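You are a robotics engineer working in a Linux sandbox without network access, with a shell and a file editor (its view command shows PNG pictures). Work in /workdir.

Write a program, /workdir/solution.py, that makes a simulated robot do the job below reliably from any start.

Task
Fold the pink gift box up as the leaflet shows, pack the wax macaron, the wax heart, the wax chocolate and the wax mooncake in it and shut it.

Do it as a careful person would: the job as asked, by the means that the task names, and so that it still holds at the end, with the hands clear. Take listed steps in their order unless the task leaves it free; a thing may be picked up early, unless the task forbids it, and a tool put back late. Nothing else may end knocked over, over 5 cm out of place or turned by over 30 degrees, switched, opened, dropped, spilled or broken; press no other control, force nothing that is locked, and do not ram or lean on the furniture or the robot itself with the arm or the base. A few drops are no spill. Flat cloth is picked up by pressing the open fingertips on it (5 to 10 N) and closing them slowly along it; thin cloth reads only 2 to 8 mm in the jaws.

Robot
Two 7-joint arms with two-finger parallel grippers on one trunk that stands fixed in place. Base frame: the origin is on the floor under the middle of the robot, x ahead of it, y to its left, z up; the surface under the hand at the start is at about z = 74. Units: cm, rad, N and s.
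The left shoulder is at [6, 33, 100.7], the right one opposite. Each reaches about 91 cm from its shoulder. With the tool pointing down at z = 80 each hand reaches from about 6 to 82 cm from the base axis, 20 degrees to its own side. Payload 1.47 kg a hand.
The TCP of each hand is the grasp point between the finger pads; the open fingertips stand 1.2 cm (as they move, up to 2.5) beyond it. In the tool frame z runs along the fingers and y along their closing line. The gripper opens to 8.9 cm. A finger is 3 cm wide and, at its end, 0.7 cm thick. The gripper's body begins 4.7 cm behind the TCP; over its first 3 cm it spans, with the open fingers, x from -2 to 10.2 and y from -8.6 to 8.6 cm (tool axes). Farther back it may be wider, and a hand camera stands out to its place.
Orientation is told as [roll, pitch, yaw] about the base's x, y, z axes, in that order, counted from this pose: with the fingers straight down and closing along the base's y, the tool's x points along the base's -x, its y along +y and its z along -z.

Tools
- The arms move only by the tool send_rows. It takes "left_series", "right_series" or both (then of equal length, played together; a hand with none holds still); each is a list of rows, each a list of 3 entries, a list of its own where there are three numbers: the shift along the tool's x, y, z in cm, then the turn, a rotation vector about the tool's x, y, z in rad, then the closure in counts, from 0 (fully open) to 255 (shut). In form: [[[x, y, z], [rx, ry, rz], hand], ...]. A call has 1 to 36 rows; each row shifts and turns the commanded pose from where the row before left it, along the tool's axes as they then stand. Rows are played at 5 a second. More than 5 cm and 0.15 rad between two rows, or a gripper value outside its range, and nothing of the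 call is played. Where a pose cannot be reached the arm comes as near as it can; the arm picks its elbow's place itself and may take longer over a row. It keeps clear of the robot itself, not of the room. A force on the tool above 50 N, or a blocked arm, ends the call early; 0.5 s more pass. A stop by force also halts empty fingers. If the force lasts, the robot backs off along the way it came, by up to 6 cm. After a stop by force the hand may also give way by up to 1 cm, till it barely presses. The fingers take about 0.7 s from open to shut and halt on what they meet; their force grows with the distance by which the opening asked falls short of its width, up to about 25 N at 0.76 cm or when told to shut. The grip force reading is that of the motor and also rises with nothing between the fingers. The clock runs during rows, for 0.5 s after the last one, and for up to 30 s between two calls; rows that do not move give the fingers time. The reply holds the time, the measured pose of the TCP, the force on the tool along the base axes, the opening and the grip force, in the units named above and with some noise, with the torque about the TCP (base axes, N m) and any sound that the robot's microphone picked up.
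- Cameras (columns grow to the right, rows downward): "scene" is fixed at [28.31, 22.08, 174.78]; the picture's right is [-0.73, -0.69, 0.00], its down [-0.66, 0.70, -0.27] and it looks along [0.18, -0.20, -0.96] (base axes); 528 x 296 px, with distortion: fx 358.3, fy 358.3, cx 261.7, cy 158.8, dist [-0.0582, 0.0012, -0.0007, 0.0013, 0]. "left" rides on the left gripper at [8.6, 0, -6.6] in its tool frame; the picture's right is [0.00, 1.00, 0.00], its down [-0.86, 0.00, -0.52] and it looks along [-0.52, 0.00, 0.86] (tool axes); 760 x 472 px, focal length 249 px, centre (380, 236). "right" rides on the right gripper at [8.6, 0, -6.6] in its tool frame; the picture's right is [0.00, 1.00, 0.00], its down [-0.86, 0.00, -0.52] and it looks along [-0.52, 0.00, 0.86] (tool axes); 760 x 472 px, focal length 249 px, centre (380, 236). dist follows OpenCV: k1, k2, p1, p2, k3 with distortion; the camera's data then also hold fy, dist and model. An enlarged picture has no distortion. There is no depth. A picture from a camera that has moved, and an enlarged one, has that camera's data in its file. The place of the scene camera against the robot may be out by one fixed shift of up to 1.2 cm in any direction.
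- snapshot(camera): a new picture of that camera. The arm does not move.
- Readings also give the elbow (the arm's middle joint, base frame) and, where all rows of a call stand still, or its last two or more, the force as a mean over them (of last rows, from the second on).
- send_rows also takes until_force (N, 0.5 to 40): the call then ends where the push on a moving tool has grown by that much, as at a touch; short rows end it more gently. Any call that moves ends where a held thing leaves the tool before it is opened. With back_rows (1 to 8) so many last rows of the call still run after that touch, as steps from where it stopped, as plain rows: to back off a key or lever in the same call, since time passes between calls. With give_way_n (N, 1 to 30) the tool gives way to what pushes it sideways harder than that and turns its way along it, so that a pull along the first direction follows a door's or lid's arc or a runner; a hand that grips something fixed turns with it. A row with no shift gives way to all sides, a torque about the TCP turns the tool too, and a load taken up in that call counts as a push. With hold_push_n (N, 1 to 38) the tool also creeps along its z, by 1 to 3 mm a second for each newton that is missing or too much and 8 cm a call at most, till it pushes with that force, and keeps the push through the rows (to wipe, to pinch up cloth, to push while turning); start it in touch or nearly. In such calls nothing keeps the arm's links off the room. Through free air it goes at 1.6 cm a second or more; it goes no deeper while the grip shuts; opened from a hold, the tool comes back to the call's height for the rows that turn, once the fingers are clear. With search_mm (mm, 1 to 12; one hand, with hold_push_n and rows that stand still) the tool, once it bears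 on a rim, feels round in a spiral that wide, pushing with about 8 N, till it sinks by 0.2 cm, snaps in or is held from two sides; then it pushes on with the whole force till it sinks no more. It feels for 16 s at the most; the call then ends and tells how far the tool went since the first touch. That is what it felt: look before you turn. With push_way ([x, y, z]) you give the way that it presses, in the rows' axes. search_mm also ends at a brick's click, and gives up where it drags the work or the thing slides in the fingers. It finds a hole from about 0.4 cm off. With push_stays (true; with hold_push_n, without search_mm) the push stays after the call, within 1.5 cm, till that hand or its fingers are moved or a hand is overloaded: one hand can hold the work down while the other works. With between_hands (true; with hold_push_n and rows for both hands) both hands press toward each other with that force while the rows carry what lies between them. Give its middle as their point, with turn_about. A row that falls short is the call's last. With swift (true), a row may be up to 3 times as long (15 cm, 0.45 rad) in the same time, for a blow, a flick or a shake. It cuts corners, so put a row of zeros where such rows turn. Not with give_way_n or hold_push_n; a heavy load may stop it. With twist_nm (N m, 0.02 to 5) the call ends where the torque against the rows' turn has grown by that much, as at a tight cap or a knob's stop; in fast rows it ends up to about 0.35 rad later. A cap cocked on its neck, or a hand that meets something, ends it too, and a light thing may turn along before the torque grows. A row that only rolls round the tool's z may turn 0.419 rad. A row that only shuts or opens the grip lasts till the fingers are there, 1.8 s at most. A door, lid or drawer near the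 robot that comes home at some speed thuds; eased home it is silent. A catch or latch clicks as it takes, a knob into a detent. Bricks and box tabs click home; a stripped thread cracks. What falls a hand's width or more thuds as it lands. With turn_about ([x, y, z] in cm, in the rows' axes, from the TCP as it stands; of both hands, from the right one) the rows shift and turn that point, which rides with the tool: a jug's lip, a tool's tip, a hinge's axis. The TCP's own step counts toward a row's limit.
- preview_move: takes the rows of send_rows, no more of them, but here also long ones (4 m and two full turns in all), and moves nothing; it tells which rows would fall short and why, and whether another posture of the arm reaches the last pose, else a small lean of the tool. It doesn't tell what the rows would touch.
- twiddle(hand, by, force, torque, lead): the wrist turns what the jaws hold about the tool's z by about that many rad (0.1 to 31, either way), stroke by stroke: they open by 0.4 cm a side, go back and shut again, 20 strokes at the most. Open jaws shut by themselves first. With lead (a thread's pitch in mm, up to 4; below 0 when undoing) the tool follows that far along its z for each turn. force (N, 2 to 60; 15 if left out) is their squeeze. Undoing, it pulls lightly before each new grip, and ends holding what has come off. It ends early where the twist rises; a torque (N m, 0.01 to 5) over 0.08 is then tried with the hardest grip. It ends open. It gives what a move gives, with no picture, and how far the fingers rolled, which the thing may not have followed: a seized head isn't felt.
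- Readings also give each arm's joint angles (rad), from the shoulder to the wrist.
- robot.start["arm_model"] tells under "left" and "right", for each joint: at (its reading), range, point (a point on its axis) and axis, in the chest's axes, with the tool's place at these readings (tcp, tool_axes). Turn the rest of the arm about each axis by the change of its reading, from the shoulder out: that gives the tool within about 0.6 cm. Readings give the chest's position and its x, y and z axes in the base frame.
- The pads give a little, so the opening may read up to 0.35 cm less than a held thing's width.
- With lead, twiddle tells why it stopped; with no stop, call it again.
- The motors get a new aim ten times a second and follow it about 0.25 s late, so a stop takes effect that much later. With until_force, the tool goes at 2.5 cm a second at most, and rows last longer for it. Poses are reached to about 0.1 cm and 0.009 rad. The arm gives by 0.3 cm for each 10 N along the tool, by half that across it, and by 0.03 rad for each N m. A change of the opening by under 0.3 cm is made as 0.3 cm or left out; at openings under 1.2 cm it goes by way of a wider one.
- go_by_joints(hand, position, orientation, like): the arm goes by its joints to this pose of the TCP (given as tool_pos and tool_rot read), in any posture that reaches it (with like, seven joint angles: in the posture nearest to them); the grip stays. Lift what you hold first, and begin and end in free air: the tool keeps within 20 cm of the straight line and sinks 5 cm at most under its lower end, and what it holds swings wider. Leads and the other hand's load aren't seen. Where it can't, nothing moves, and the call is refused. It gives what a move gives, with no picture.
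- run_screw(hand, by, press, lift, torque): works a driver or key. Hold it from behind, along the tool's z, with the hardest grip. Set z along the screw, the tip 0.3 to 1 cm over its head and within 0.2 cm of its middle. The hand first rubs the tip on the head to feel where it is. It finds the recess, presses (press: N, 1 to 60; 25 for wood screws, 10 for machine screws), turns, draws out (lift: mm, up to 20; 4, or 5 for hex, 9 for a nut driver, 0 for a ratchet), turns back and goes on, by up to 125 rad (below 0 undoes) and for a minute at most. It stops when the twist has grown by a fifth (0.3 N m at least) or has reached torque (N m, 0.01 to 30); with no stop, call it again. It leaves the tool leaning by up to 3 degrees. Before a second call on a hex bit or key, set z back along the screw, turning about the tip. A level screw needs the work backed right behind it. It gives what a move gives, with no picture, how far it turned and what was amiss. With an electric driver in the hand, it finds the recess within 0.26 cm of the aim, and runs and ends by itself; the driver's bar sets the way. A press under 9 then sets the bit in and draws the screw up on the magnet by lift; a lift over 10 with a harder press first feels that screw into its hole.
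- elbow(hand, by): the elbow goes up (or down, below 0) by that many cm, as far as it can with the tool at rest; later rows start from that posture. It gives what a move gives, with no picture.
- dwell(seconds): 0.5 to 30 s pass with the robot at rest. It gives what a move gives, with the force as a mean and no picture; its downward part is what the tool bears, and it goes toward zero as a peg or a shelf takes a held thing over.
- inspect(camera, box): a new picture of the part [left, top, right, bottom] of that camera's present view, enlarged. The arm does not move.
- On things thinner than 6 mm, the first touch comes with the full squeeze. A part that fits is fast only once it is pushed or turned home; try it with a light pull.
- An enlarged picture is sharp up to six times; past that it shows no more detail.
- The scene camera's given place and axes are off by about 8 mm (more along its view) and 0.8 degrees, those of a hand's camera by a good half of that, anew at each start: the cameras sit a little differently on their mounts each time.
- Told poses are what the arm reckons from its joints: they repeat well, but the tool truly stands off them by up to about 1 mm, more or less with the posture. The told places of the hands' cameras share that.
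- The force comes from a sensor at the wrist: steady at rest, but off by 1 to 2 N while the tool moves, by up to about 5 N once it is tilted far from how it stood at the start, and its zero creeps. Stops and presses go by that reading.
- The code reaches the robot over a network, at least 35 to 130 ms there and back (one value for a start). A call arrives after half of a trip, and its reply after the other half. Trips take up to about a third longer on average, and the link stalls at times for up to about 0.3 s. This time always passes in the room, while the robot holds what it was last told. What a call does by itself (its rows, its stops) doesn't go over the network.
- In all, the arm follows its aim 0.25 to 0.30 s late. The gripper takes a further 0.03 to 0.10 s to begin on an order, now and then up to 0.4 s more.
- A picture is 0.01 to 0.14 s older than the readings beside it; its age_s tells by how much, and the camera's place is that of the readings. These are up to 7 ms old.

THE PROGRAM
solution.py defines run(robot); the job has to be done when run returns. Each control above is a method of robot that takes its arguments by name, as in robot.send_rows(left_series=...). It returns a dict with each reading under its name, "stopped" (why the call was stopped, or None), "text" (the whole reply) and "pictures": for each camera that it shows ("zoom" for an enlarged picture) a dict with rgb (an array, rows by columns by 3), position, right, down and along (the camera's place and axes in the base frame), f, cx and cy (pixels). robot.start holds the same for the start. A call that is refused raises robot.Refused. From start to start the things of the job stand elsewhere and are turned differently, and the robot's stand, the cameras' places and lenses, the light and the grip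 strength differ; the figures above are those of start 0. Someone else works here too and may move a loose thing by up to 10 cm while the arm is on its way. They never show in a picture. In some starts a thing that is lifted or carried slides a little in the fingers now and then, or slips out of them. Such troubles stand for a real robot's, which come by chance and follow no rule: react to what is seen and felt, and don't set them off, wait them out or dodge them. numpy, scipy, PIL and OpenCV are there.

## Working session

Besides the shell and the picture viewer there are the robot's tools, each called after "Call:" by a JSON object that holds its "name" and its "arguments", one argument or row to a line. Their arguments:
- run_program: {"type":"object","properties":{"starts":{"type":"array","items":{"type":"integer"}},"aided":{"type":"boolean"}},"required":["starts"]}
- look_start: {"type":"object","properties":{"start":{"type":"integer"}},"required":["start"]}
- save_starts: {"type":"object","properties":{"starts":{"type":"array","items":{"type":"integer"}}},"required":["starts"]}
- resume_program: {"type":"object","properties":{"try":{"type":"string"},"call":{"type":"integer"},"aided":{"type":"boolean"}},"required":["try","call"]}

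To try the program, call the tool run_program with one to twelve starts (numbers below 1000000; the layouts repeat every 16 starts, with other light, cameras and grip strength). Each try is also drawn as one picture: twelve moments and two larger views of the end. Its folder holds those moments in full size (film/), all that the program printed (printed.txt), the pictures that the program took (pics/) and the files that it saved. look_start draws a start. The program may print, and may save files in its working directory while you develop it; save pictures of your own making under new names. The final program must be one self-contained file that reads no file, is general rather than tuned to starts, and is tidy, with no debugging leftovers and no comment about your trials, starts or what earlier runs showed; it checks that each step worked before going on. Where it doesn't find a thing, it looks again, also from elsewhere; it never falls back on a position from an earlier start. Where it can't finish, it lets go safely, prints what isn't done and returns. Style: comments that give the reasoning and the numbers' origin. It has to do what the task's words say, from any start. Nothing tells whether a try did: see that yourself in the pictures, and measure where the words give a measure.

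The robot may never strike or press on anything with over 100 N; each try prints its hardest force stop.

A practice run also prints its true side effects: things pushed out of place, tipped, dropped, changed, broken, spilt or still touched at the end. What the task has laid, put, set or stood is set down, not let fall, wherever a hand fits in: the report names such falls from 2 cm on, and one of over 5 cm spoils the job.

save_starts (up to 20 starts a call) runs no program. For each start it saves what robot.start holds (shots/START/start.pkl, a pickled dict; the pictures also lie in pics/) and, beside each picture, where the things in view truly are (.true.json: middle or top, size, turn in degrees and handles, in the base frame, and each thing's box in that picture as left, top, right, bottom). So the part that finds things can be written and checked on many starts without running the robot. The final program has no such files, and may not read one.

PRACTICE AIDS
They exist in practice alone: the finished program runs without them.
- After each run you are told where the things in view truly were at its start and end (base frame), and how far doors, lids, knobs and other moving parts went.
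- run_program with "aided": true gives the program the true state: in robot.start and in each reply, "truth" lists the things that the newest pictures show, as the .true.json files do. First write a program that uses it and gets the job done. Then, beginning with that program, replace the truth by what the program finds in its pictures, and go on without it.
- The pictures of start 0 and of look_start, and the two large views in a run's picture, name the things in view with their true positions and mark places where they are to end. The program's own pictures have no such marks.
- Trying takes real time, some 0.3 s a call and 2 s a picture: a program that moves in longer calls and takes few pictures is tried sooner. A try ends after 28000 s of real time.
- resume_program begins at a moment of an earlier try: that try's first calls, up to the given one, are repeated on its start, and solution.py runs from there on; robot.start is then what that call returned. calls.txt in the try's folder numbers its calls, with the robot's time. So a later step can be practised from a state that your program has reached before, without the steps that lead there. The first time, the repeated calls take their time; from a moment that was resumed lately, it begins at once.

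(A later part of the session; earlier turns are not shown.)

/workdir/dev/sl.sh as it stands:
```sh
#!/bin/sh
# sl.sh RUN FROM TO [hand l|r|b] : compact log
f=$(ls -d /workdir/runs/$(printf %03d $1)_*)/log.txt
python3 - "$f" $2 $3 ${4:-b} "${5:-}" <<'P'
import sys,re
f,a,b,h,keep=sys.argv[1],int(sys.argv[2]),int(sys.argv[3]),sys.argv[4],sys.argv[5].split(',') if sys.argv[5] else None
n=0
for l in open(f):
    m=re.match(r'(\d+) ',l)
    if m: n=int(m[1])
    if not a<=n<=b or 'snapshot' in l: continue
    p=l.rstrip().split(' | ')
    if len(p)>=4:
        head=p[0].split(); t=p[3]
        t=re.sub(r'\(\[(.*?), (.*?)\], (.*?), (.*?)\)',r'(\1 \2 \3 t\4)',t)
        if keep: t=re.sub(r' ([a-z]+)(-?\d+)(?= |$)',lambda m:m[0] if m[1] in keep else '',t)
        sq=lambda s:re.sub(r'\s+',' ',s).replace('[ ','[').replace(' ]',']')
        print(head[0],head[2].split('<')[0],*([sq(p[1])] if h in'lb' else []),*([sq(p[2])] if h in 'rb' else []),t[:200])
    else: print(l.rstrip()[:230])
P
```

```bash
cd /workdir && dev/sl.sh 68 336 482 b bw,lid,fla,nw,fw | cut -c1-190 | grep -v "rise\|bear"
```

```text
look 337 stand_by:903<settle:972 s0.95 [51.83  0.6   1.39] err [-0.07  0.   -0.61]
338 swing:671 l [2. -7.96 15.01] F[0.2 -0.1 -0.2] w0.00 r [2.01 20.02 24.01] F[0. 0.3 0.1] w0.00 (51.9 0.6 -178.0 t0) fw89
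339 swing:671 l [0. -5.53 11.98] F[0.5 -0. -0.3] w0.00 r [1.99 20.01 24.01] F[-0.2 0.4 0.2] w0.00 (51.9 0.6 -178.0 t0) fw89
340 swing:675 l [0. -5.53 11.96] F[0.5 -0. -0.3] w3.00 r [2. 20. 24.01] F[-0.2 0.3 0.2] w0.00 (51.9 0.6 -178.0 t0) fw89
look 341 pinch_front:1351<raise_back_wall:1377 s0.80 [51.48  0.51  2.47] err [-0.42 -0.09  0.47]
342 pinch_front:1352 l [-0. -5.51 1.82] F[-0. -0.4 0.2] w3.00 r [2.02 19.89 24.02] F[-0.2 0.4 0.1] w0.00 (51.9 0.6 -178.0 t0) fw89
343 grip:620 l [0.04 -5.53 1.81] F[-0. -0.3 -0.1] w0.95 r [2.02 19.88 24.01] F[-0.2 0.3 0.1] w0.00 (51.8 0.5 -179.0 t0) fw89
344 swing:671 l [0.03 -5.52 1.81] F[-0.1 -0.2 0.] w0.95 r [0.03 20.58 18.87] F[-0. 0.1 -0.2] w0.00 (51.8 0.5 -179.0 t0) fw90
345 swing:675 l [0.03 -5.54 1.81] F[0.2 -0.2 0.] w0.95 r [-0.01 20.73 18.93] F[0.2 0.1 -0.3] w5.02 (51.8 0.5 -179.0 t0) fw90
346 raise_back_wall:1379 l [0. -6.58 1.76] F[0.4 -0.2 -0.3] w0.95 r [-0.01 20.73 18.94] F[0.1 0.1 -0.4] w5.02 (51.9 1.7 -178.0 t35) fw89
347 raise_back_wall:1380 l [0.01 -6.6 1.75] F[0.2 -0.2 -0.3] w0.95 r [-0.03 14.07 14.27] F[0.1 -0.1 -0.3] w5.05 (51.9 1.7 -178.0 t35) fw89
348 grip:620 l [-0. -6.6 1.76] F[0.4 -0.3 -0.2] w0.95 r [0.01 13.92 14.15] F[0.2 0.2 -0.4] w0.27 (51.9 1.7 -178.0 t35) fw90
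349 raise_back_wall:1385 l [-0.23 -6.06 1.83] F[1.3 -9.2 3.6] w1.25 r [-0.2 6.84 12.51] F[-1.6 9.7 0.] w0.68 (52.1 0.8 -178.0 t9) fw91 lid73 fla-12
350 wait:750 l [-0.08 -5.79 1.79] F[1. -4.8 2.] w0.95 r [-0.13 6.27 12.78] F[-1.1 4.8 0.2] w0.30 (52.0 0.8 -178.0 t1) fw91 lid18 fla-3
351 raise_back_wall:1387 l [0. -5.51 1.81] F[0.3 -2.6 0.8] w0.95 r [-0.07 13.19 10.52] F[-0.1 2. -0.1] w0.30 (51.9 0.5 -178.0 t0) fw90 lid5
352 grip:620 l [0.01 -5.44 1.79] F[0.2 -0.3 0.2] w0.95 r [-0.06 13.19 10.53] F[0. 0.4 -0.1] w3.99 (51.9 0.4 -178.0 t0) fw90 lid18
353 raise_back_wall:1389 l [0.01 -5.45 1.8] F[0.1 -0.2 -0.2] w0.95 r [-0.04 18.44 16.8] F[0.1 0.1 -0.1] w3.99 (51.9 0.4 -178.0 t0) fw90
354 grip:620 l [-0. -5.44 1.78] F[0. -0. -0.1] w2.96 r [-0.06 18.44 16.8] F[0.2 0.1 -0.2] w3.99 (51.9 0.4 -178.0 t0) fw89
356 swing:671 l [2.04 -8.01 14.98] F[0.2 -0. -0.2] w2.96 r [-0.05 18.43 16.8] F[0.2 0.1 -0.1] w3.99 (51.9 0.4 -178.0 t0) fw89 lid18
357 swing:675 l [2.03 -7.99 15.01] F[0.2 0. -0.3] w0.00 r [-0.06 18.44 16.8] F[0. 0.2 -0.1] w3.99 (51.9 0.4 -178.0 t0) fw89 lid18
359 swing:671 l [2. -7.99 15.] F[0.3 0.1 -0.4] w0.00 r [2.03 13.98 21.98] F[-0.2 0.7 0.5] w3.99 (51.9 0.4 -178.0 t0) fw89 lid18
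360 swing:675 l [2. -7.99 14.99] F[0.3 0.2 -0.3] w0.00 r [2.02 13.98 21.96] F[-0.3 0.5 0.1] w0.00 (51.9 0.4 -178.0 t0) fw89 lid18
## look 362 stand_by:903<_resume:1776 s0.71 [51.88  0.43  2.27] err [-0.02  0.03  0.27] bw49/0
363 swing:671 l [2.44 -8.08 14.99] F[0.1 0.2 -0.3] w0.00 r [1.95 22.03 24.03] F[-0.4 0.3 0.2] w0.00 (51.9 0.4 -178.0 t0) fw89 lid18
364 swing:671 l [-0. -5.45 12.01] F[0.3 -0.1 -0.5] w0.00 r [1.94 22. 24.02] F[-0.2 0.4 0.2] w0.00 (51.9 0.4 -178.0 t0) fw89
365 swing:675 l [0.01 -5.46 11.99] F[0.3 -0.1 -0.4] w3.00 r [1.95 22. 24.02] F[-0.1 0.4 0.1] w0.00 (51.9 0.4 -178.0 t0) fw89
look 366 pinch_front:1351<fold_lid_edges:1470 s0.78 [51.64  0.46  2.58] err [-0.26  0.06  0.58]
367 pinch_front:1352 l [-0.04 -5.51 1.81] F[0.3 -0.3 -0.1] w3.00 r [1.83 22.03 24.02] F[-0.1 0.4 0.] w0.00 (51.9 0.4 -178.0 t0) fw89 bw38
368 grip:620 l [0.03 -5.52 1.82] F[0.4 -0.3 0.] w0.95 r [1.83 22.03 24.02] F[-0.1 0.5 0.2] w0.00 (51.9 0.5 -178.0 t0) fw90 bw38
369 fold_lid_edges:1471 l [-0.05 -5.46 1.81] F[2.9 -2.1 9.2] w0.95 r [1.85 22.03 24.03] F[-0.2 0.5 0.1] w0.00 (52.0 0.4 -178.0 t0) fw90 bw38
370 swing:671 l [-0.09 -5.44 1.81] F[2. -1.9 8.9] w0.95 r [11.14 19.43 15.6] F[-0.1 0.2 0.] w0.00 (52.1 0.4 -178.0 t0) fw90 bw38
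371 swing:675 l [-0.1 -5.44 1.81] F[2. -1.4 8.4] w0.95 r [11.21 19.58 15.82] F[-0.2 0.2 -0.] w5.51 (52.1 0.4 -178.0 t0) fw90 bw38
372 fold_wing:1423 l [-0.1 -5.43 1.81] F[2.1 -0.9 8.7] w0.95 r [9.61 13.45 8.74] F[-0.2 0.5 -0.1] w5.51 (52.1 0.4 -178.0 t0) fw90 lid18
373 grip:620 l [-0.16 -5.47 1.8] F[1.6 -1.5 8.2] w0.95 r [9.54 13.41 8.51] F[0.5 2.1 -0.] w0.30 (52.1 0.4 -178.0 t0) fw90 lid8
374 fold_wing:1426 l [-0.07 -5.34 1.78] F[2.3 -1. 8.2] w0.95 r [6.14 9.84 11.13] F[-1.9 1.5 -1.6] w0.30 (51.9 0.3 -179.0 t2) fw91 lid10 nw114
375 wait:750 l [-0.07 -5.37 1.78] F[2.2 -1.2 8.2] w0.95 r [6.15 9.82 11.13] F[-2. 1. -1.6] w0.30 (51.9 0.3 -179.0 t2) fw91 lid10 nw114
376 fold_wing:1428 l [-0.13 -5.39 1.78] F[1.3 -1.2 8.] w0.95 r [7.98 11.15 10.58] F[-1.5 0.1 -1.5] w0.27 (52.0 0.3 -178.0 t1) fw91 lid7 nw69
377 grip:620 l [-0.17 -5.35 1.79] F[1.2 -0.5 7.6] w0.95 r [7.98 11.23 10.54] F[-0.2 0.2 -0.2] w3.00 (52.1 0.3 -178.0 t0) fw90 lid17 nw67
378 fold_wing:1430 l [-0.2 -5.36 1.79] F[-0.8 -0.2 6.4] w0.95 r [8.52 14.79 17.08] F[0.3 0.2 -0.3] w3.00 (52.1 0.3 -178.0 t0) fw90 nw67
379 fold_wing:1431 l [-0.21 -5.38 1.77] F[-0.7 -0.2 7.6] w0.95 r [9.05 19.86 13.63] F[0.2 -0. -0.4] w6.99 (52.2 0.4 -178.0 t0) fw90 nw67
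380 fold_wing:1434 l [-0.22 -5.39 1.77] F[-1.1 0.4 4.6] w0.95 r [9.1 10.75 10.69] F[0. 0.6 -0.4] w6.99 (52.2 0.4 -178.0 t0) fw90 lid27 nw67
381 fold_wing:1436 l [-0.25 -5.38 1.76] F[0.2 0.1 6.5] w0.95 r [7.61 11.5 10.22] F[0.7 0.6 0.1] w3.08 (52.2 0.3 -178.0 t0) fw90 lid28 nw72
382 fold_wing:1436 l [-0.45 -5.52 1.79] F[-1.5 -0.8 -0.2] w0.95 r [7.2 11.15 10.4] F[2. 0.7 0.3] w1.98 (52.6 0.5 -176.0 t0) fw90 lid30 nw96 stopped in row 7 (right hand): the held thing left
383 fold_wing:1436 l [-0.44 -5.45 1.78] F[-2.1 -1. -0.1] w0.95 r [7.18 11.23 10.32] F[3. 0.9 0.6] w1.98 (52.6 0.4 -176.0 t0) fw90 lid31 nw96
384 fold_wing:1437 l [-0.63 -5.53 1.85] F[-4.8 -1.1 0.] w0.99 r [5.17 10.86 10.47] F[5.4 1.1 0.6] w2.01 (52.9 0.5 -174.0 t1) fw90 lid34 nw139
385 fold_wing:1438 l [-0.44 -5.45 1.79] F[-2.3 -1.4 0.2] w0.95 r [5. 11.28 10.33] F[2.4 0.8 0.1] w1.37 (52.6 0.4 -176.0 t0) fw90 lid27 nw161
386 wait:750 l [-0.45 -5.42 1.8] F[-2.5 -1.3 0.3] w0.95 r [5. 11.3 10.34] F[2.7 0.9 0.4] w1.37 (52.6 0.4 -176.0 t0) fw90 lid27 nw161
387 fold_wing:1440 l [-0.39 -5.4 1.78] F[0.2 -0.5 0.2] w0.95 r [6.13 17.73 16.39] F[0.2 -0.2 0.1] w5.97 (52.4 0.4 -177.0 t0) fw90
388 swing:671 l [-0.39 -5.4 1.78] F[0.1 -0.2 0.] w0.95 r [-11.24 19.63 15.78] F[0.8 -0.2 -0.4] w6.00 (52.4 0.4 -177.0 t0) fw90
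389 swing:675 l [-0.39 -5.4 1.78] F[0.1 -0.2 0.2] w0.95 r [-11.21 19.58 15.74] F[0.4 0.1 -0.1] w5.47 (52.4 0.4 -177.0 t0) fw90
390 fold_wing:1423 l [-0.39 -5.4 1.78] F[-0.1 -0.2 -0.2] w0.95 r [-9.57 13.5 8.79] F[0.4 0.3 -0.4] w5.47 (52.4 0.4 -177.0 t0) fw90 lid26
391 grip:620 l [-0.37 -5.52 1.76] F[0.7 -1.9 0.2] w0.95 r [-9.56 13.41 8.57] F[-0.2 1.5 -0.] w0.30 (52.4 0.5 -177.0 t0) fw90 lid8
392 fold_wing:1426 l [-0.16 -5.29 1.95] F[7.3 -3.2 4.8] w0.95 r [-6.61 10.03 11.37] F[-6.8 1.7 -0.1] w0.34 (52.1 0.2 -178.0 t2) fw90 lid9 fla-15 fw113
393 wait:750 l [-0.15 -5.25 1.95] F[7.1 -2.8 4.8] w0.95 r [-6.59 10.06 11.38] F[-6.7 1.9 0.2] w0.34 (52.2 0.2 -178.0 t2) fw90 lid9 fla-15 fw113
394 fold_wing:1428 l [-0.18 -5.36 1.81] F[2.7 -2.4 2.1] w0.95 r [-8.18 11.26 10.66] F[-2.2 1.8 -0.2] w0.34 (52.2 0.3 -178.0 t1) fw90 lid8 fla-5 fw70
395 grip:620 l [-0.34 -5.39 1.86] F[0.9 -0. 1.9] w0.95 r [-8.03 11.23 10.58] F[-0.1 0.2 -0.] w3.00 (52.4 0.3 -177.0 t1) fw90 lid16 fla-5 fw67
396 fold_wing:1430 l [-0.35 -5.41 1.86] F[0.5 0.1 2.2] w0.95 r [-8.39 14.74 17.06] F[0.1 -0. -0.2] w3.00 (52.4 0.4 -177.0 t1) fw90 fla-5 fw67
397 fold_wing:1431 l [-0.35 -5.42 1.86] F[0.7 -0.1 3.] w0.95 r [-9.08 19.92 13.6] F[0.4 0.1 -0.2] w6.99 (52.4 0.4 -177.0 t1) fw90 fla-5 fw67
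398 fold_wing:1434 l [-0.36 -5.42 1.86] F[0.4 -0. 1.8] w0.95 r [-9.07 10.82 10.6] F[0. 0.4 -0.2] w6.99 (52.4 0.4 -177.0 t1) fw90 lid25 fla-4 fw67
399 fold_wing:1436 l [-0.3 -5.31 1.9] F[1.7 -0.2 3.9] w0.95 r [-7.66 11.59 10.25] F[-2.2 0.2 -0.4] w3.12 (52.3 0.2 -178.0 t1) fw90 lid25 fla-4 fw94
400 fold_wing:1436 l [-0.16 -5.26 1.89] F[3.1 -0.8 4.] w0.99 r [-7.25 11.37 10.47] F[-3.5 2.3 -0.2] w1.63 (52.1 0.2 -179.0 t1) fw90 lid23 fla-4 fw140
401 fold_wing:1437 l [-0.18 -5.36 1.83] F[3.2 -0.4 3.7] w0.95 r [-4.95 10.88 10.65] F[-2.5 0.5 0.1] w2.01 (52.1 0.3 -178.0 t1) fw90 lid24 fla-4 fw150
402 fold_wing:1438 l [-0.23 -5.44 1.83] F[2.4 -1.1 3.] w0.95 r [-4.95 11.24 10.42] F[-0.8 0.6 -0.2] w1.33 (52.2 0.4 -178.0 t1) fw90 lid24 fla-4 fw164
403 wait:750 l [-0.28 -5.41 1.84] F[1.9 -0.8 2.8] w0.95 r [-4.99 11.24 10.45] F[-1.1 0.7 0.] w1.33 (52.3 0.4 -177.0 t1) fw90 lid24 fla-4 fw164
404 fold_wing:1440 l [-0.35 -5.42 1.81] F[0.3 -0.9 1.5] w0.95 r [-6.08 17.64 16.47] F[-0. -0.2 -0.2] w6.00 (52.4 0.4 -177.0 t1) fw90 fla-4
405 swing:671 l [-0.35 -5.4 1.82] F[-0. -0.7 2.] w0.95 r [0.01 19.51 15.81] F[0.2 -0.1 0.1] w6.00 (52.4 0.4 -177.0 t1) fw90 fla-4
406 fold_flap:1456 l [-0.35 -5.39 1.82] F[-0. 0. 1.9] w0.95 r [0.03 16.03 11.6] F[-0.1 -0. -0.1] w6.00 (52.4 0.4 -177.0 t1) fw90 lid23 fla-4 nw92
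407 grip:620 l [-0.34 -5.39 1.78] F[-0.3 -0.1 1.] w0.95 r [0.04 15.75 11.34] F[0.7 -0.1 -0.1] w0.30 (52.4 0.4 -177.0 t1) fw90 lid19 fla-5 nw92
408 fold_flap:1459 l [-0.37 -5.36 1.79] F[-0.3 1.8 1.3] w0.95 r [-0.06 16.69 10.52] F[-0.5 -1.5 -0.4] w0.27 (52.4 0.3 -177.0 t1) fw90 lid18 fla63 nw92
409 wait:750 l [-0.36 -5.37 1.81] F[-0.2 1. 0.8] w0.95 r [-0.06 16.65 10.5] F[-0.2 -1.1 -0.3] w0.27 (52.4 0.3 -177.0 t1) fw90 lid19 fla63 nw92
410 fold_flap:1461 l [-0.35 -5.37 1.82] F[0.3 1.5 0.9] w0.95 r [0.02 16.54 10.85] F[-0.4 -1.9 -1.1] w0.27 (52.4 0.3 -177.0 t1) fw90 lid18 fla39 nw92
411 grip:620 l [-0.38 -5.43 1.82] F[-0. -0.3 1.] w0.95 r [0.02 16.59 10.96] F[-0.2 0.1 -0.1] w3.99 (52.4 0.4 -177.0 t1) fw90 lid18 fla36 nw92
412 fold_flap:1463 l [-0.37 -5.42 1.81] F[-0.3 -0.2 0.7] w0.95 r [0.04 16.82 18.38] F[-0.3 0.3 0.1] w3.99 (52.4 0.4 -177.0 t1) fw90 fla36
413 fold_lid_edges:1477 l [-0.34 -5.44 2.17] F[-0.1 0.2 -0.9] w0.95 r [0.03 16.79 18.34] F[-0.2 0.3 0.] w3.99 (52.4 0.4 -177.0 t1) fw89 fla36
414 grip:620 l [-0.34 -5.4 2.27] F[-0. 0.1 -0.6] w2.96 r [0.03 16.8 18.35] F[-0.2 0.2 0.1] w3.99 (52.4 0.5 -177.0 t0) fw89 fla36
416 swing:671 l [1.98 -8.03 15.01] F[0.1 -0. -0.6] w2.96 r [0.03 16.8 18.34] F[-0.3 0.2 0.] w3.99 (52.4 0.5 -177.0 t0) fw89 lid18 fla36 nw92 fw98
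417 swing:675 l [1.98 -8.04 15.03] F[0.1 0. -0.6] w0.00 r [0.03 16.8 18.35] F[-0.2 0.2 0.] w3.99 (52.4 0.5 -177.0 t0) fw89 lid18 fla36 nw92 fw98
419 swing:671 l [1.98 -8.04 15.03] F[-0. 0. -0.6] w0.00 r [1.99 13.94 21.99] F[-0.5 0.4 0.1] w3.99 (52.4 0.5 -177.0 t0) fw89 lid18 fla36 nw92 fw98
420 swing:675 l [1.98 -8.04 15.03] F[0.1 -0.1 -0.7] w0.00 r [1.99 13.95 21.96] F[-0.3 0.3 0.1] w0.00 (52.4 0.5 -177.0 t0) fw89 lid18 fla36 nw92 fw98
## look 422 stand_by:903<_resume:1776 s0.89 [52.31  0.48  2.92] err [-0.09 -0.02 -0.08] bw47/38 fw116/98 nw110/92 fla118/36
423 swing:671 l [2.59 -8.07 15.02] F[-0. -0.1 -0.6] w0.00 r [11.84 29.9 23.57] F[-0.2 0.3 -0.1] w0.00 (52.4 0.5 -177.0 t0) fw89 bw30
## plan 423 left macaron [53.3 21.7] -> [55.6 -2.1] pick -13 put 92 lean -34
424 swing:671 l [-2.01 -21.11 13.19] F[-0.4 -0.4 -0.6] w0.00 r [11.82 29.89 23.58] F[0. 0.3 0.3] w0.00 (52.4 0.5 -177.0 t0) fw89 fla36 nw92
425 swing:675 l [-2.17 -21.05 13.45] F[-0.3 -0.3 -0.5] w5.81 r [11.82 29.9 23.58] F[-0.1 0.2 0.1] w0.00 (52.4 0.5 -177.0 t0) fw89 fla36 nw92
427 pick_up:1062 l [-2.21 -20.99 6.52] F[-0. -0.1 -0.1] w6.12 r [11.83 29.9 23.58] F[-0. 0.1 -0.1] w0.00 (52.4 0.5 -177.0 t0) fw89
429 pick_up:1062 l [-2.19 -21.03 4.09] F[-0.1 -0.2 -0.6] w5.85 r [11.82 29.9 23.58] F[-0.2 0.3 0.1] w0.00 (52.4 0.5 -177.0 t0) fw89
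430 pick_up:1063 l [-2.14 -21.03 1.45] F[-0. -0.5 -0.7] w5.81 r [11.82 29.9 23.58] F[-0.2 0.2 0.2] w0.00 (52.4 0.5 -177.0 t0) fw89
431 grip:620 l [-1.99 -21.08 1.21] F[-0.1 -0.4 -0.5] w4.22 r [11.82 29.9 23.58] F[-0.1 0.3 0.1] w0.00 (52.4 0.5 -177.0 t0) fw89
432 put_down:1078 l [-3.17 2.77 5.67] F[0.6 -0.3 -0.8] w4.22 r [11.83 29.9 23.58] F[-0.2 0.4 0.3] w0.00 (52.4 0.5 -177.0 t0) fw89 bw30 lid18 fw98
433 put_down:1081 l [-3.23 2.68 1.55] F[-0.1 -0.1 -0.4] w4.22 r [11.82 29.9 23.58] F[-0.3 0.4 0.1] w0.00 (52.5 0.4 -177.0 t0) fw89 bw30
434 grip:620 l [-3.23 2.59 1.7] F[0.1 -0.2 -0.6] w5.05 r [11.82 29.9 23.58] F[-0.3 0.2 0.1] w0.00 (52.5 0.4 -177.0 t0) fw89 bw30
436 carry:1109 l [-1.53 3.02 13.05] F[0.2 -0.1 -0.3] w0.00 r [11.83 29.92 23.58] F[-0.2 0.2 -0.1] w0.00 (52.5 0.4 -177.0 t0) bw30 lid18 fla36 nw92 fw98
carried mac[55.6 -2.1][-0.1 -0.2] hea[70.2 13.6][ 0.4 -0. ] cho[47.1 12.2][-0.1 -0.2] moo[57.5 12.1][-0.1 -0.2]
## plan 437 left heart [70.2 13.6] -> [49.3 -2.4] pick 123 put 92 lean -34
438 swing:671 l [-18.74 -12.06 13.22] F[-0. -0.5 -0.7] w0.00 r [11.8 29.86 23.57] F[-0.3 0.1 0.2] w0.00 (52.5 0.4 -177.0 t0) fw89 fla36 nw92
439 swing:675 l [-18.61 -12.15 13.43] F[0.3 -0.2 -0.5] w5.59 r [11.82 29.9 23.58] F[-0.2 0.1 0.1] w0.00 (52.5 0.4 -177.0 t0) fw89 fla36 nw92
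441 pick_up:1062 l [-18.52 -12.04 6.49] F[0.4 0.1 -0.8] w5.59 r [11.82 29.91 23.58] F[-0.2 0.3 0.1] w0.00 (52.5 0.4 -177.0 t0) fw89 fla36
443 pick_up:1062 l [-18.67 -11.97 4.05] F[0.5 -0.1 -0.5] w5.59 r [11.82 29.9 23.58] F[-0.2 0.2 0.1] w0.00 (52.5 0.4 -177.0 t0) fw89 fla36
444 pick_up:1063 l [-18.65 -11.97 1.42] F[0.5 -0.3 -0.5] w5.59 r [11.82 29.9 23.58] F[-0.1 0.3 0.3] w0.00 (52.5 0.4 -177.0 t0) fw89 fla36
445 grip:620 l [-18.74 -11.82 1.21] F[0.4 -0.3 -0.4] w3.80 r [11.82 29.9 23.58] F[-0.1 0.1 0.2] w0.00 (52.5 0.4 -177.0 t0) fw89 fla36
446 put_down:1078 l [3.24 2.73 5.7] F[0.3 -0.4 -0.7] w3.80 r [11.82 29.9 23.57] F[-0.1 0.2 0.1] w0.00 (52.5 0.4 -177.0 t0) fw89 bw30 lid18 nw92
447 put_down:1081 l [3.14 2.74 1.51] F[0.4 -0.5 -0.2] w3.80 r [11.82 29.9 23.58] F[-0.1 -0. 0.2] w0.00 (52.5 0.4 -177.0 t0) fw89 bw30
448 grip:620 l [3.14 2.69 1.58] F[0.4 -0.4 -0.5] w4.56 r [11.82 29.9 23.58] F[-0.1 0.1 0.2] w0.00 (52.5 0.4 -177.0 t0) fw89 bw30
450 carry:1109 l [1.66 3.03 13.03] F[0.2 -0.4 -0.6] w0.00 r [11.82 29.9 23.58] F[0. 0.2 0.2] w0.00 (52.5 0.4 -177.0 t0) bw30 lid18 fla36 nw92 fw98
carried mac[55.8 -2.1][ 0.1 -0.2] hea[49.2 -2.3][ 0.2 -0.5] cho[47.1 12.2][-0.1 -0.2] moo[57.5 12.1][-0.1 -0.2]
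## plan 451 left chocolate [47.1 12.2] -> [55.2  2.6] pick 93 put 92 lean 34
452 swing:671 l [4.71 -12.09 13.04] F[0.2 -0.5 -0.4] w0.00 r [11.82 29.89 23.58] F[-0.2 0.1 0.3] w0.00 (52.5 0.4 -177.0 t0) fw89 fla36
453 swing:675 l [4.7 -11.77 13.53] F[0.3 -0.3 -0.6] w6.99 r [11.82 29.9 23.58] F[-0.2 0.1 0.2] w0.00 (52.5 0.4 -177.0 t0) fw89 fla36
455 pick_up:1062 l [4.6 -11.98 6.52] F[-0. 0. -0.2] w6.38 r [11.83 29.9 23.58] F[-0.1 0.2 0.4] w0.00 (52.5 0.4 -177.0 t0) fw89 bw30
457 pick_up:1062 l [4.48 -11.91 4.11] F[0.3 0.1 -0.5] w6.38 r [11.82 29.9 23.57] F[0. 0.3 0.2] w0.00 (52.5 0.4 -177.0 t0) fw89 bw30
458 pick_up:1063 l [4.51 -11.92 1.45] F[-0.1 -0.2 -0.3] w6.38 r [11.82 29.9 23.58] F[-0.1 0.1 0.4] w0.00 (52.5 0.4 -177.0 t0) fw89 bw30
459 grip:620 l [4.52 -12.16 1.11] F[-0.1 -0.2 -0.2] w4.79 r [11.82 29.9 23.58] F[-0.1 0.1 0.2] w0.00 (52.5 0.4 -177.0 t0) fw89 bw30
460 put_down:1078 l [-2.95 -2.09 5.95] F[0.4 0.1 -0.9] w4.79 r [11.82 29.9 23.58] F[-0.1 0.1 0.2] w0.00 (52.5 0.4 -177.0 t0) fw89 bw30 fw98
461 put_down:1081 l [-2.98 -2.05 1.41] F[-0.1 -0.1 -0.2] w4.79 r [11.82 29.9 23.58] F[-0. 0.1 0.4] w0.00 (52.5 0.4 -177.0 t0) fw89 bw30 fw98
462 grip:620 l [-2.98 -1.9 1.64] F[-0.2 -0.1 -0.5] w5.59 r [11.82 29.9 23.58] F[-0.2 0.2 0.3] w0.00 (52.5 0.4 -177.0 t0) fw89 bw30 fw98
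464 carry:1109 l [-1.59 3.11 13.01] F[0.1 -0.3 -0.6] w0.00 r [11.82 29.89 23.58] F[-0.2 0.3 0.5] w0.00 (52.5 0.4 -177.0 t0) fw89 bw30 lid18 fla36 nw92 fw98
carried mac[55.7 -2.1][-0.  -0.2] hea[49.  -2.3][ 0.  -0.5] cho[55.2  2.6][-0.  -0.1] moo[57.4 12.2][-0.2 -0.1]
## plan 465 left mooncake [57.4 12.2] -> [49.   2.2] pick 17 put 92 lean -34
466 swing:671 l [-5.68 -11.42 13.12] F[-0. -0.4 -0.4] w0.00 r [11.82 29.89 23.58] F[-0.2 0.3 0.4] w0.00 (52.5 0.4 -177.0 t0) fw89 fla36
467 swing:675 l [-5.83 -11.52 13.45] F[0. -0.1 -0.5] w5.74 r [11.82 29.9 23.58] F[-0.1 0.2 0.3] w0.00 (52.5 0.4 -177.0 t0) fw89 fla36
469 pick_up:1062 l [-6.07 -11.5 6.48] F[0.1 -0.5 -0.5] w5.74 r [11.83 29.9 23.58] F[-0.2 0.1 0.3] w0.00 (52.5 0.4 -177.0 t0) fw89
471 pick_up:1062 l [-5.98 -11.49 4.18] F[-0. -0.2 -0.3] w5.74 r [11.82 29.9 23.58] F[-0.2 0.2 0.2] w0.00 (52.5 0.4 -177.0 t0) fw89 bw30
472 pick_up:1063 l [-5.95 -11.43 1.47] F[0.3 -0.4 -0.3] w5.74 r [11.82 29.9 23.58] F[-0.3 0.2 0.3] w0.00 (52.5 0.4 -177.0 t0) fw89 bw30
473 grip:620 l [-5.78 -11.4 1.21] F[0.3 -0.3 -0.4] w4.07 r [11.82 29.9 23.58] F[-0.3 0.1 0.2] w0.00 (52.5 0.4 -177.0 t0) fw89 bw30
474 put_down:1078 l [3.23 -1.91 5.93] F[0.3 -0.6 -0.8] w4.07 r [11.82 29.9 23.58] F[-0.3 0.2 0.1] w0.00 (52.5 0.4 -177.0 t0) fw89 bw30
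475 put_down:1081 l [3.14 -1.91 2.14] F[0.2 -0.3 -0.9] w4.07 r [11.82 29.9 23.58] F[-0.3 0.1 0.3] w0.00 (52.4 0.6 -178.0 t0) fw89 bw31
476 grip:620 l [3.14 -2. 2.26] F[0.3 -0.3 -0.7] w4.83 r [11.82 29.9 23.58] F[-0.2 0.1 0.2] w0.00 (52.4 0.6 -178.0 t0) fw89 bw31
478 carry:1109 l [1.75 2.97 12.98] F[0.5 -0.2 -0.6] w0.00 r [11.83 29.93 23.58] F[-0.2 0.2 0.2] w0.00 (52.4 0.6 -178.0 t0) bw31 lid18 fla36 nw92 fw98
carried mac[55.6 -2. ][ 0.  -0.2] hea[49. -2.][ 0.1 -0.4] cho[55.2  2.7][-0.  -0.1] moo[49.   2.3][-0.1 -0.1]
480 swing:671 l [1.99 -8.05 14.99] F[0.2 0.1 -0.2] w0.00 r [11.82 29.82 23.56] F[-0.1 0.3 0.2] w0.00 (52.4 0.6 -178.0 t0) fw89 bw31
481 swing:671 l [1.98 -8.06 14.99] F[0.4 -0.4 -0.6] w0.00 r [1.96 13.98 21.96] F[0.2 0.1 0.] w0.00 (52.4 0.6 -178.0 t0) fw89 lid18 fla36 nw92 fw98
```

```bash
cd /workdir && wc -l src/*.py dev/*.py && cat src/a_head.py src/b_picture.py
```

```text
    74 src/a_head.py
    80 src/b_picture.py
   241 src/c_box.py
   139 src/d_table.py
   247 src/e_arm.py
   333 src/f_bench.py
   219 src/g_fold.py
   205 src/h_lid.py
   157 src/i_job.py
     6 dev/_rs.py
    29 dev/col.py
    98 dev/dbg.py
    27 dev/e01.py
    23 dev/e02.py
    23 dev/e03.py
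    26 dev/e04.py
     2 dev/e05.py
    19 dev/e06.py
     2 dev/e07.py
    18 dev/e08.py
     2 dev/e09.py
    13 dev/e10.py
     2 dev/e11.py
    29 dev/e12.py
    20 dev/e13.py
    27 dev/e14.py
    24 dev/e15.py
     3 dev/e16.py
    14 dev/e17.py
    24 dev/e18.py
    31 dev/e19.py
     8 dev/e20.py
    23 dev/kin.py
    10 dev/lg.py
   130 dev/lib.py
    30 dev/maps.py
    10 dev/rs.py
    22 dev/s6.py
    31 dev/s7.py
   182 dev/steps.py
    20 dev/t1.py
    14 dev/t2.py
    33 dev/t3.py
    15 dev/t4.py
    19 dev/t5.py
     9 dev/t6.py
    26 dev/vis.py
    17 dev/x1.py
  2756 total
"""Fold the pink gift box as its leaflet shows, pack the four wax sweets and shut it.

Lengths are in cm, forces in N and angles in degrees. The box frame has its origin on the
table under the middle of the box's base; +u runs along the front wall toward the robot,
+v toward the lid (the robot's right) and +z up.
"""
import re
from collections import namedtuple
from contextlib import suppress
from itertools import product

import cv2
import numpy as np
from scipy.ndimage import distance_transform_edt, map_coordinates
from scipy.spatial.transform import Rotation

TABLE = 74.0  # height of the table top, as the task gives it
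X, Y, Z = np.eye(3)


class Trouble(Exception):
    """Something did not go as it should."""


def vec(*values):
    return np.array(values, float)


def norm(vector):
    return float(np.linalg.norm(vector))


def unit(vector):
    return np.asarray(vector, float) / norm(vector)


def sin(angle):
    return np.sin(np.radians(angle))


def cos(angle):
    return np.cos(np.radians(angle))


def heading(vector):
    return float(np.degrees(np.arctan2(vector[1], vector[0])))


def wrap(angle):
    return (angle + 180) % 360 - 180


def turn(axis, angle):
    """Matrix of a turn about a unit axis."""
    cross = np.array([[0, -axis[2], axis[1]], [axis[2], 0, -axis[0]], [-axis[1], axis[0], 0]])
    return np.eye(3) + sin(angle) * cross + (1 - cos(angle)) * cross @ cross


def level(angle):
    """The level unit vector with that heading."""
    return vec(cos(angle), sin(angle), 0)


def aim(fingers, camera):
    """Tool axes with z along `fingers` and x, the camera's side, toward `camera`."""
    z = unit(fingers)
    x = unit(camera - z * (z @ camera))
    return np.column_stack([x, np.cross(z, x), z])


def leaning(lean_u, lean_v, camera):
    """Tool axes pointing down, with the wrist leant over toward +u and +v by these angles."""
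    return aim(vec(-sin(lean_u) / cos(lean_u), -sin(lean_v) / cos(lean_v), -1), camera)


# ---------------------------------------------------------------------------- pictures

class Camera:
    """What is learnt about one hand camera: its colour cast and how it sits on its mount."""

    def __init__(self):
        self.grey = None  # the table top's red, green and blue in this camera
        self.mount = np.zeros(6)  # shift along and turn about the picture's own axes


class Picture:
    """A hand-camera picture, its colours given as log ratios against the grey table top.

    Such ratios hardly change with the light, with shadows or with the camera's colour cast.
    """

    def __init__(self, shot, camera):
        self.camera = camera
        self.told_place = np.array(shot["position"], float)
        self.told_axes = np.column_stack([shot["right"], shot["down"], shot["along"]])
        self.focal, self.centre = shot["f"], vec(shot["cx"], shot["cy"])
        rgb = cv2.GaussianBlur(np.array(shot["rgb"], np.float32), (0, 0), 0.8) + 4
        self.size = vec(rgb.shape[1], rgb.shape[0])
        if camera.grey is None:
            camera.grey = self.table_colour(rgb)
        rgb /= camera.grey
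        self.red = np.log(rgb[..., 0] / rgb[..., 1])
        self.blue = np.log(rgb[..., 2] / rgb[..., 1])
        self.light = np.log(rgb[..., 1])
        self.flush = rgb[..., 0] - rgb[..., 1]  # linear in the pixels, so its edges are unbiased
        # The card reads red 0.35, blue 0.04, and up to red 0.6 in the shade of its own walls.
        self.pink = np.clip(np.minimum.reduce([
            self.red / 0.3, (0.8 - self.red) / 0.15, (0.22 - abs(self.blue - 0.04)) / 0.1]), 0, 1)
        # The table's colour keeps within 0.01 of its mean; floor and paper are 0.1 or more off.
        self.bare = np.float32((np.hypot(self.red, self.blue) < 0.055) & (self.light > -0.9))
        self.bare[-60:] = 0  # the gripper's own grey body fills these rows
        self.finger = np.float32((self.light < -0.9) & (self.red < 0.17))

    def table_colour(self, rgb):
        """Median of the colourless pixels where the hands work, which is mostly bare table."""
        x, y = np.meshgrid(np.arange(46, 66, 0.5), np.arange(-42, 42, 0.5))
        pixels = self.project(np.column_stack([x.ravel(), y.ravel(), np.full(x.size, TABLE)]))
        pixels = pixels[self.shows(pixels)].astype(int)
        colours = rgb[pixels[:, 1], pixels[:, 0]]
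        ratios = np.log(colours[:, [0, 2]] / colours[:, [1]])
        plain = (abs(ratios) < 0.22).all(1) & (colours[:, 1] > 0.5 * np.median(colours[:, 1]))
        green = np.median(colours[plain, 1])
        red, blue = np.exp(np.median(ratios[plain], 0))
        return np.float32([red, 1, blue]) * green

    @property
    def place(self):
        return self.told_place + self.told_axes @ self.camera.mount[:3]

    @property
    def axes(self):
        return self.told_axes @ Rotation.from_rotvec(self.camera.mount[3:], True).as_matrix()

    def project(self, points):
        local = (points - self.place) @ self.axes
        return self.centre + self.focal * local[..., :2] / np.maximum(local[..., 2:], 1e-3)

    def rays(self, pixels):
        plane = (pixels - self.centre) / self.focal
        return np.column_stack([plane, np.ones(len(plane))]) @ self.axes.T

    def ground(self, pixels, height):
        """Where the pixels' rays meet the level plane at that height over the table."""
        rays = self.rays(pixels)
        reach = (TABLE + height - self.place[2]) / np.minimum(rays[:, 2:], -1e-3)
        return (self.place + rays * reach)[:, :2]

    def shows(self, pixels, margin=2):
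        return ((pixels >= margin) & (pixels < self.size - 1 - margin)).all(-1)

    @staticmethod
    def read(layer, pixels):
        return map_coordinates(layer, [pixels[..., 1], pixels[..., 0]], order=1, prefilter=False)
```

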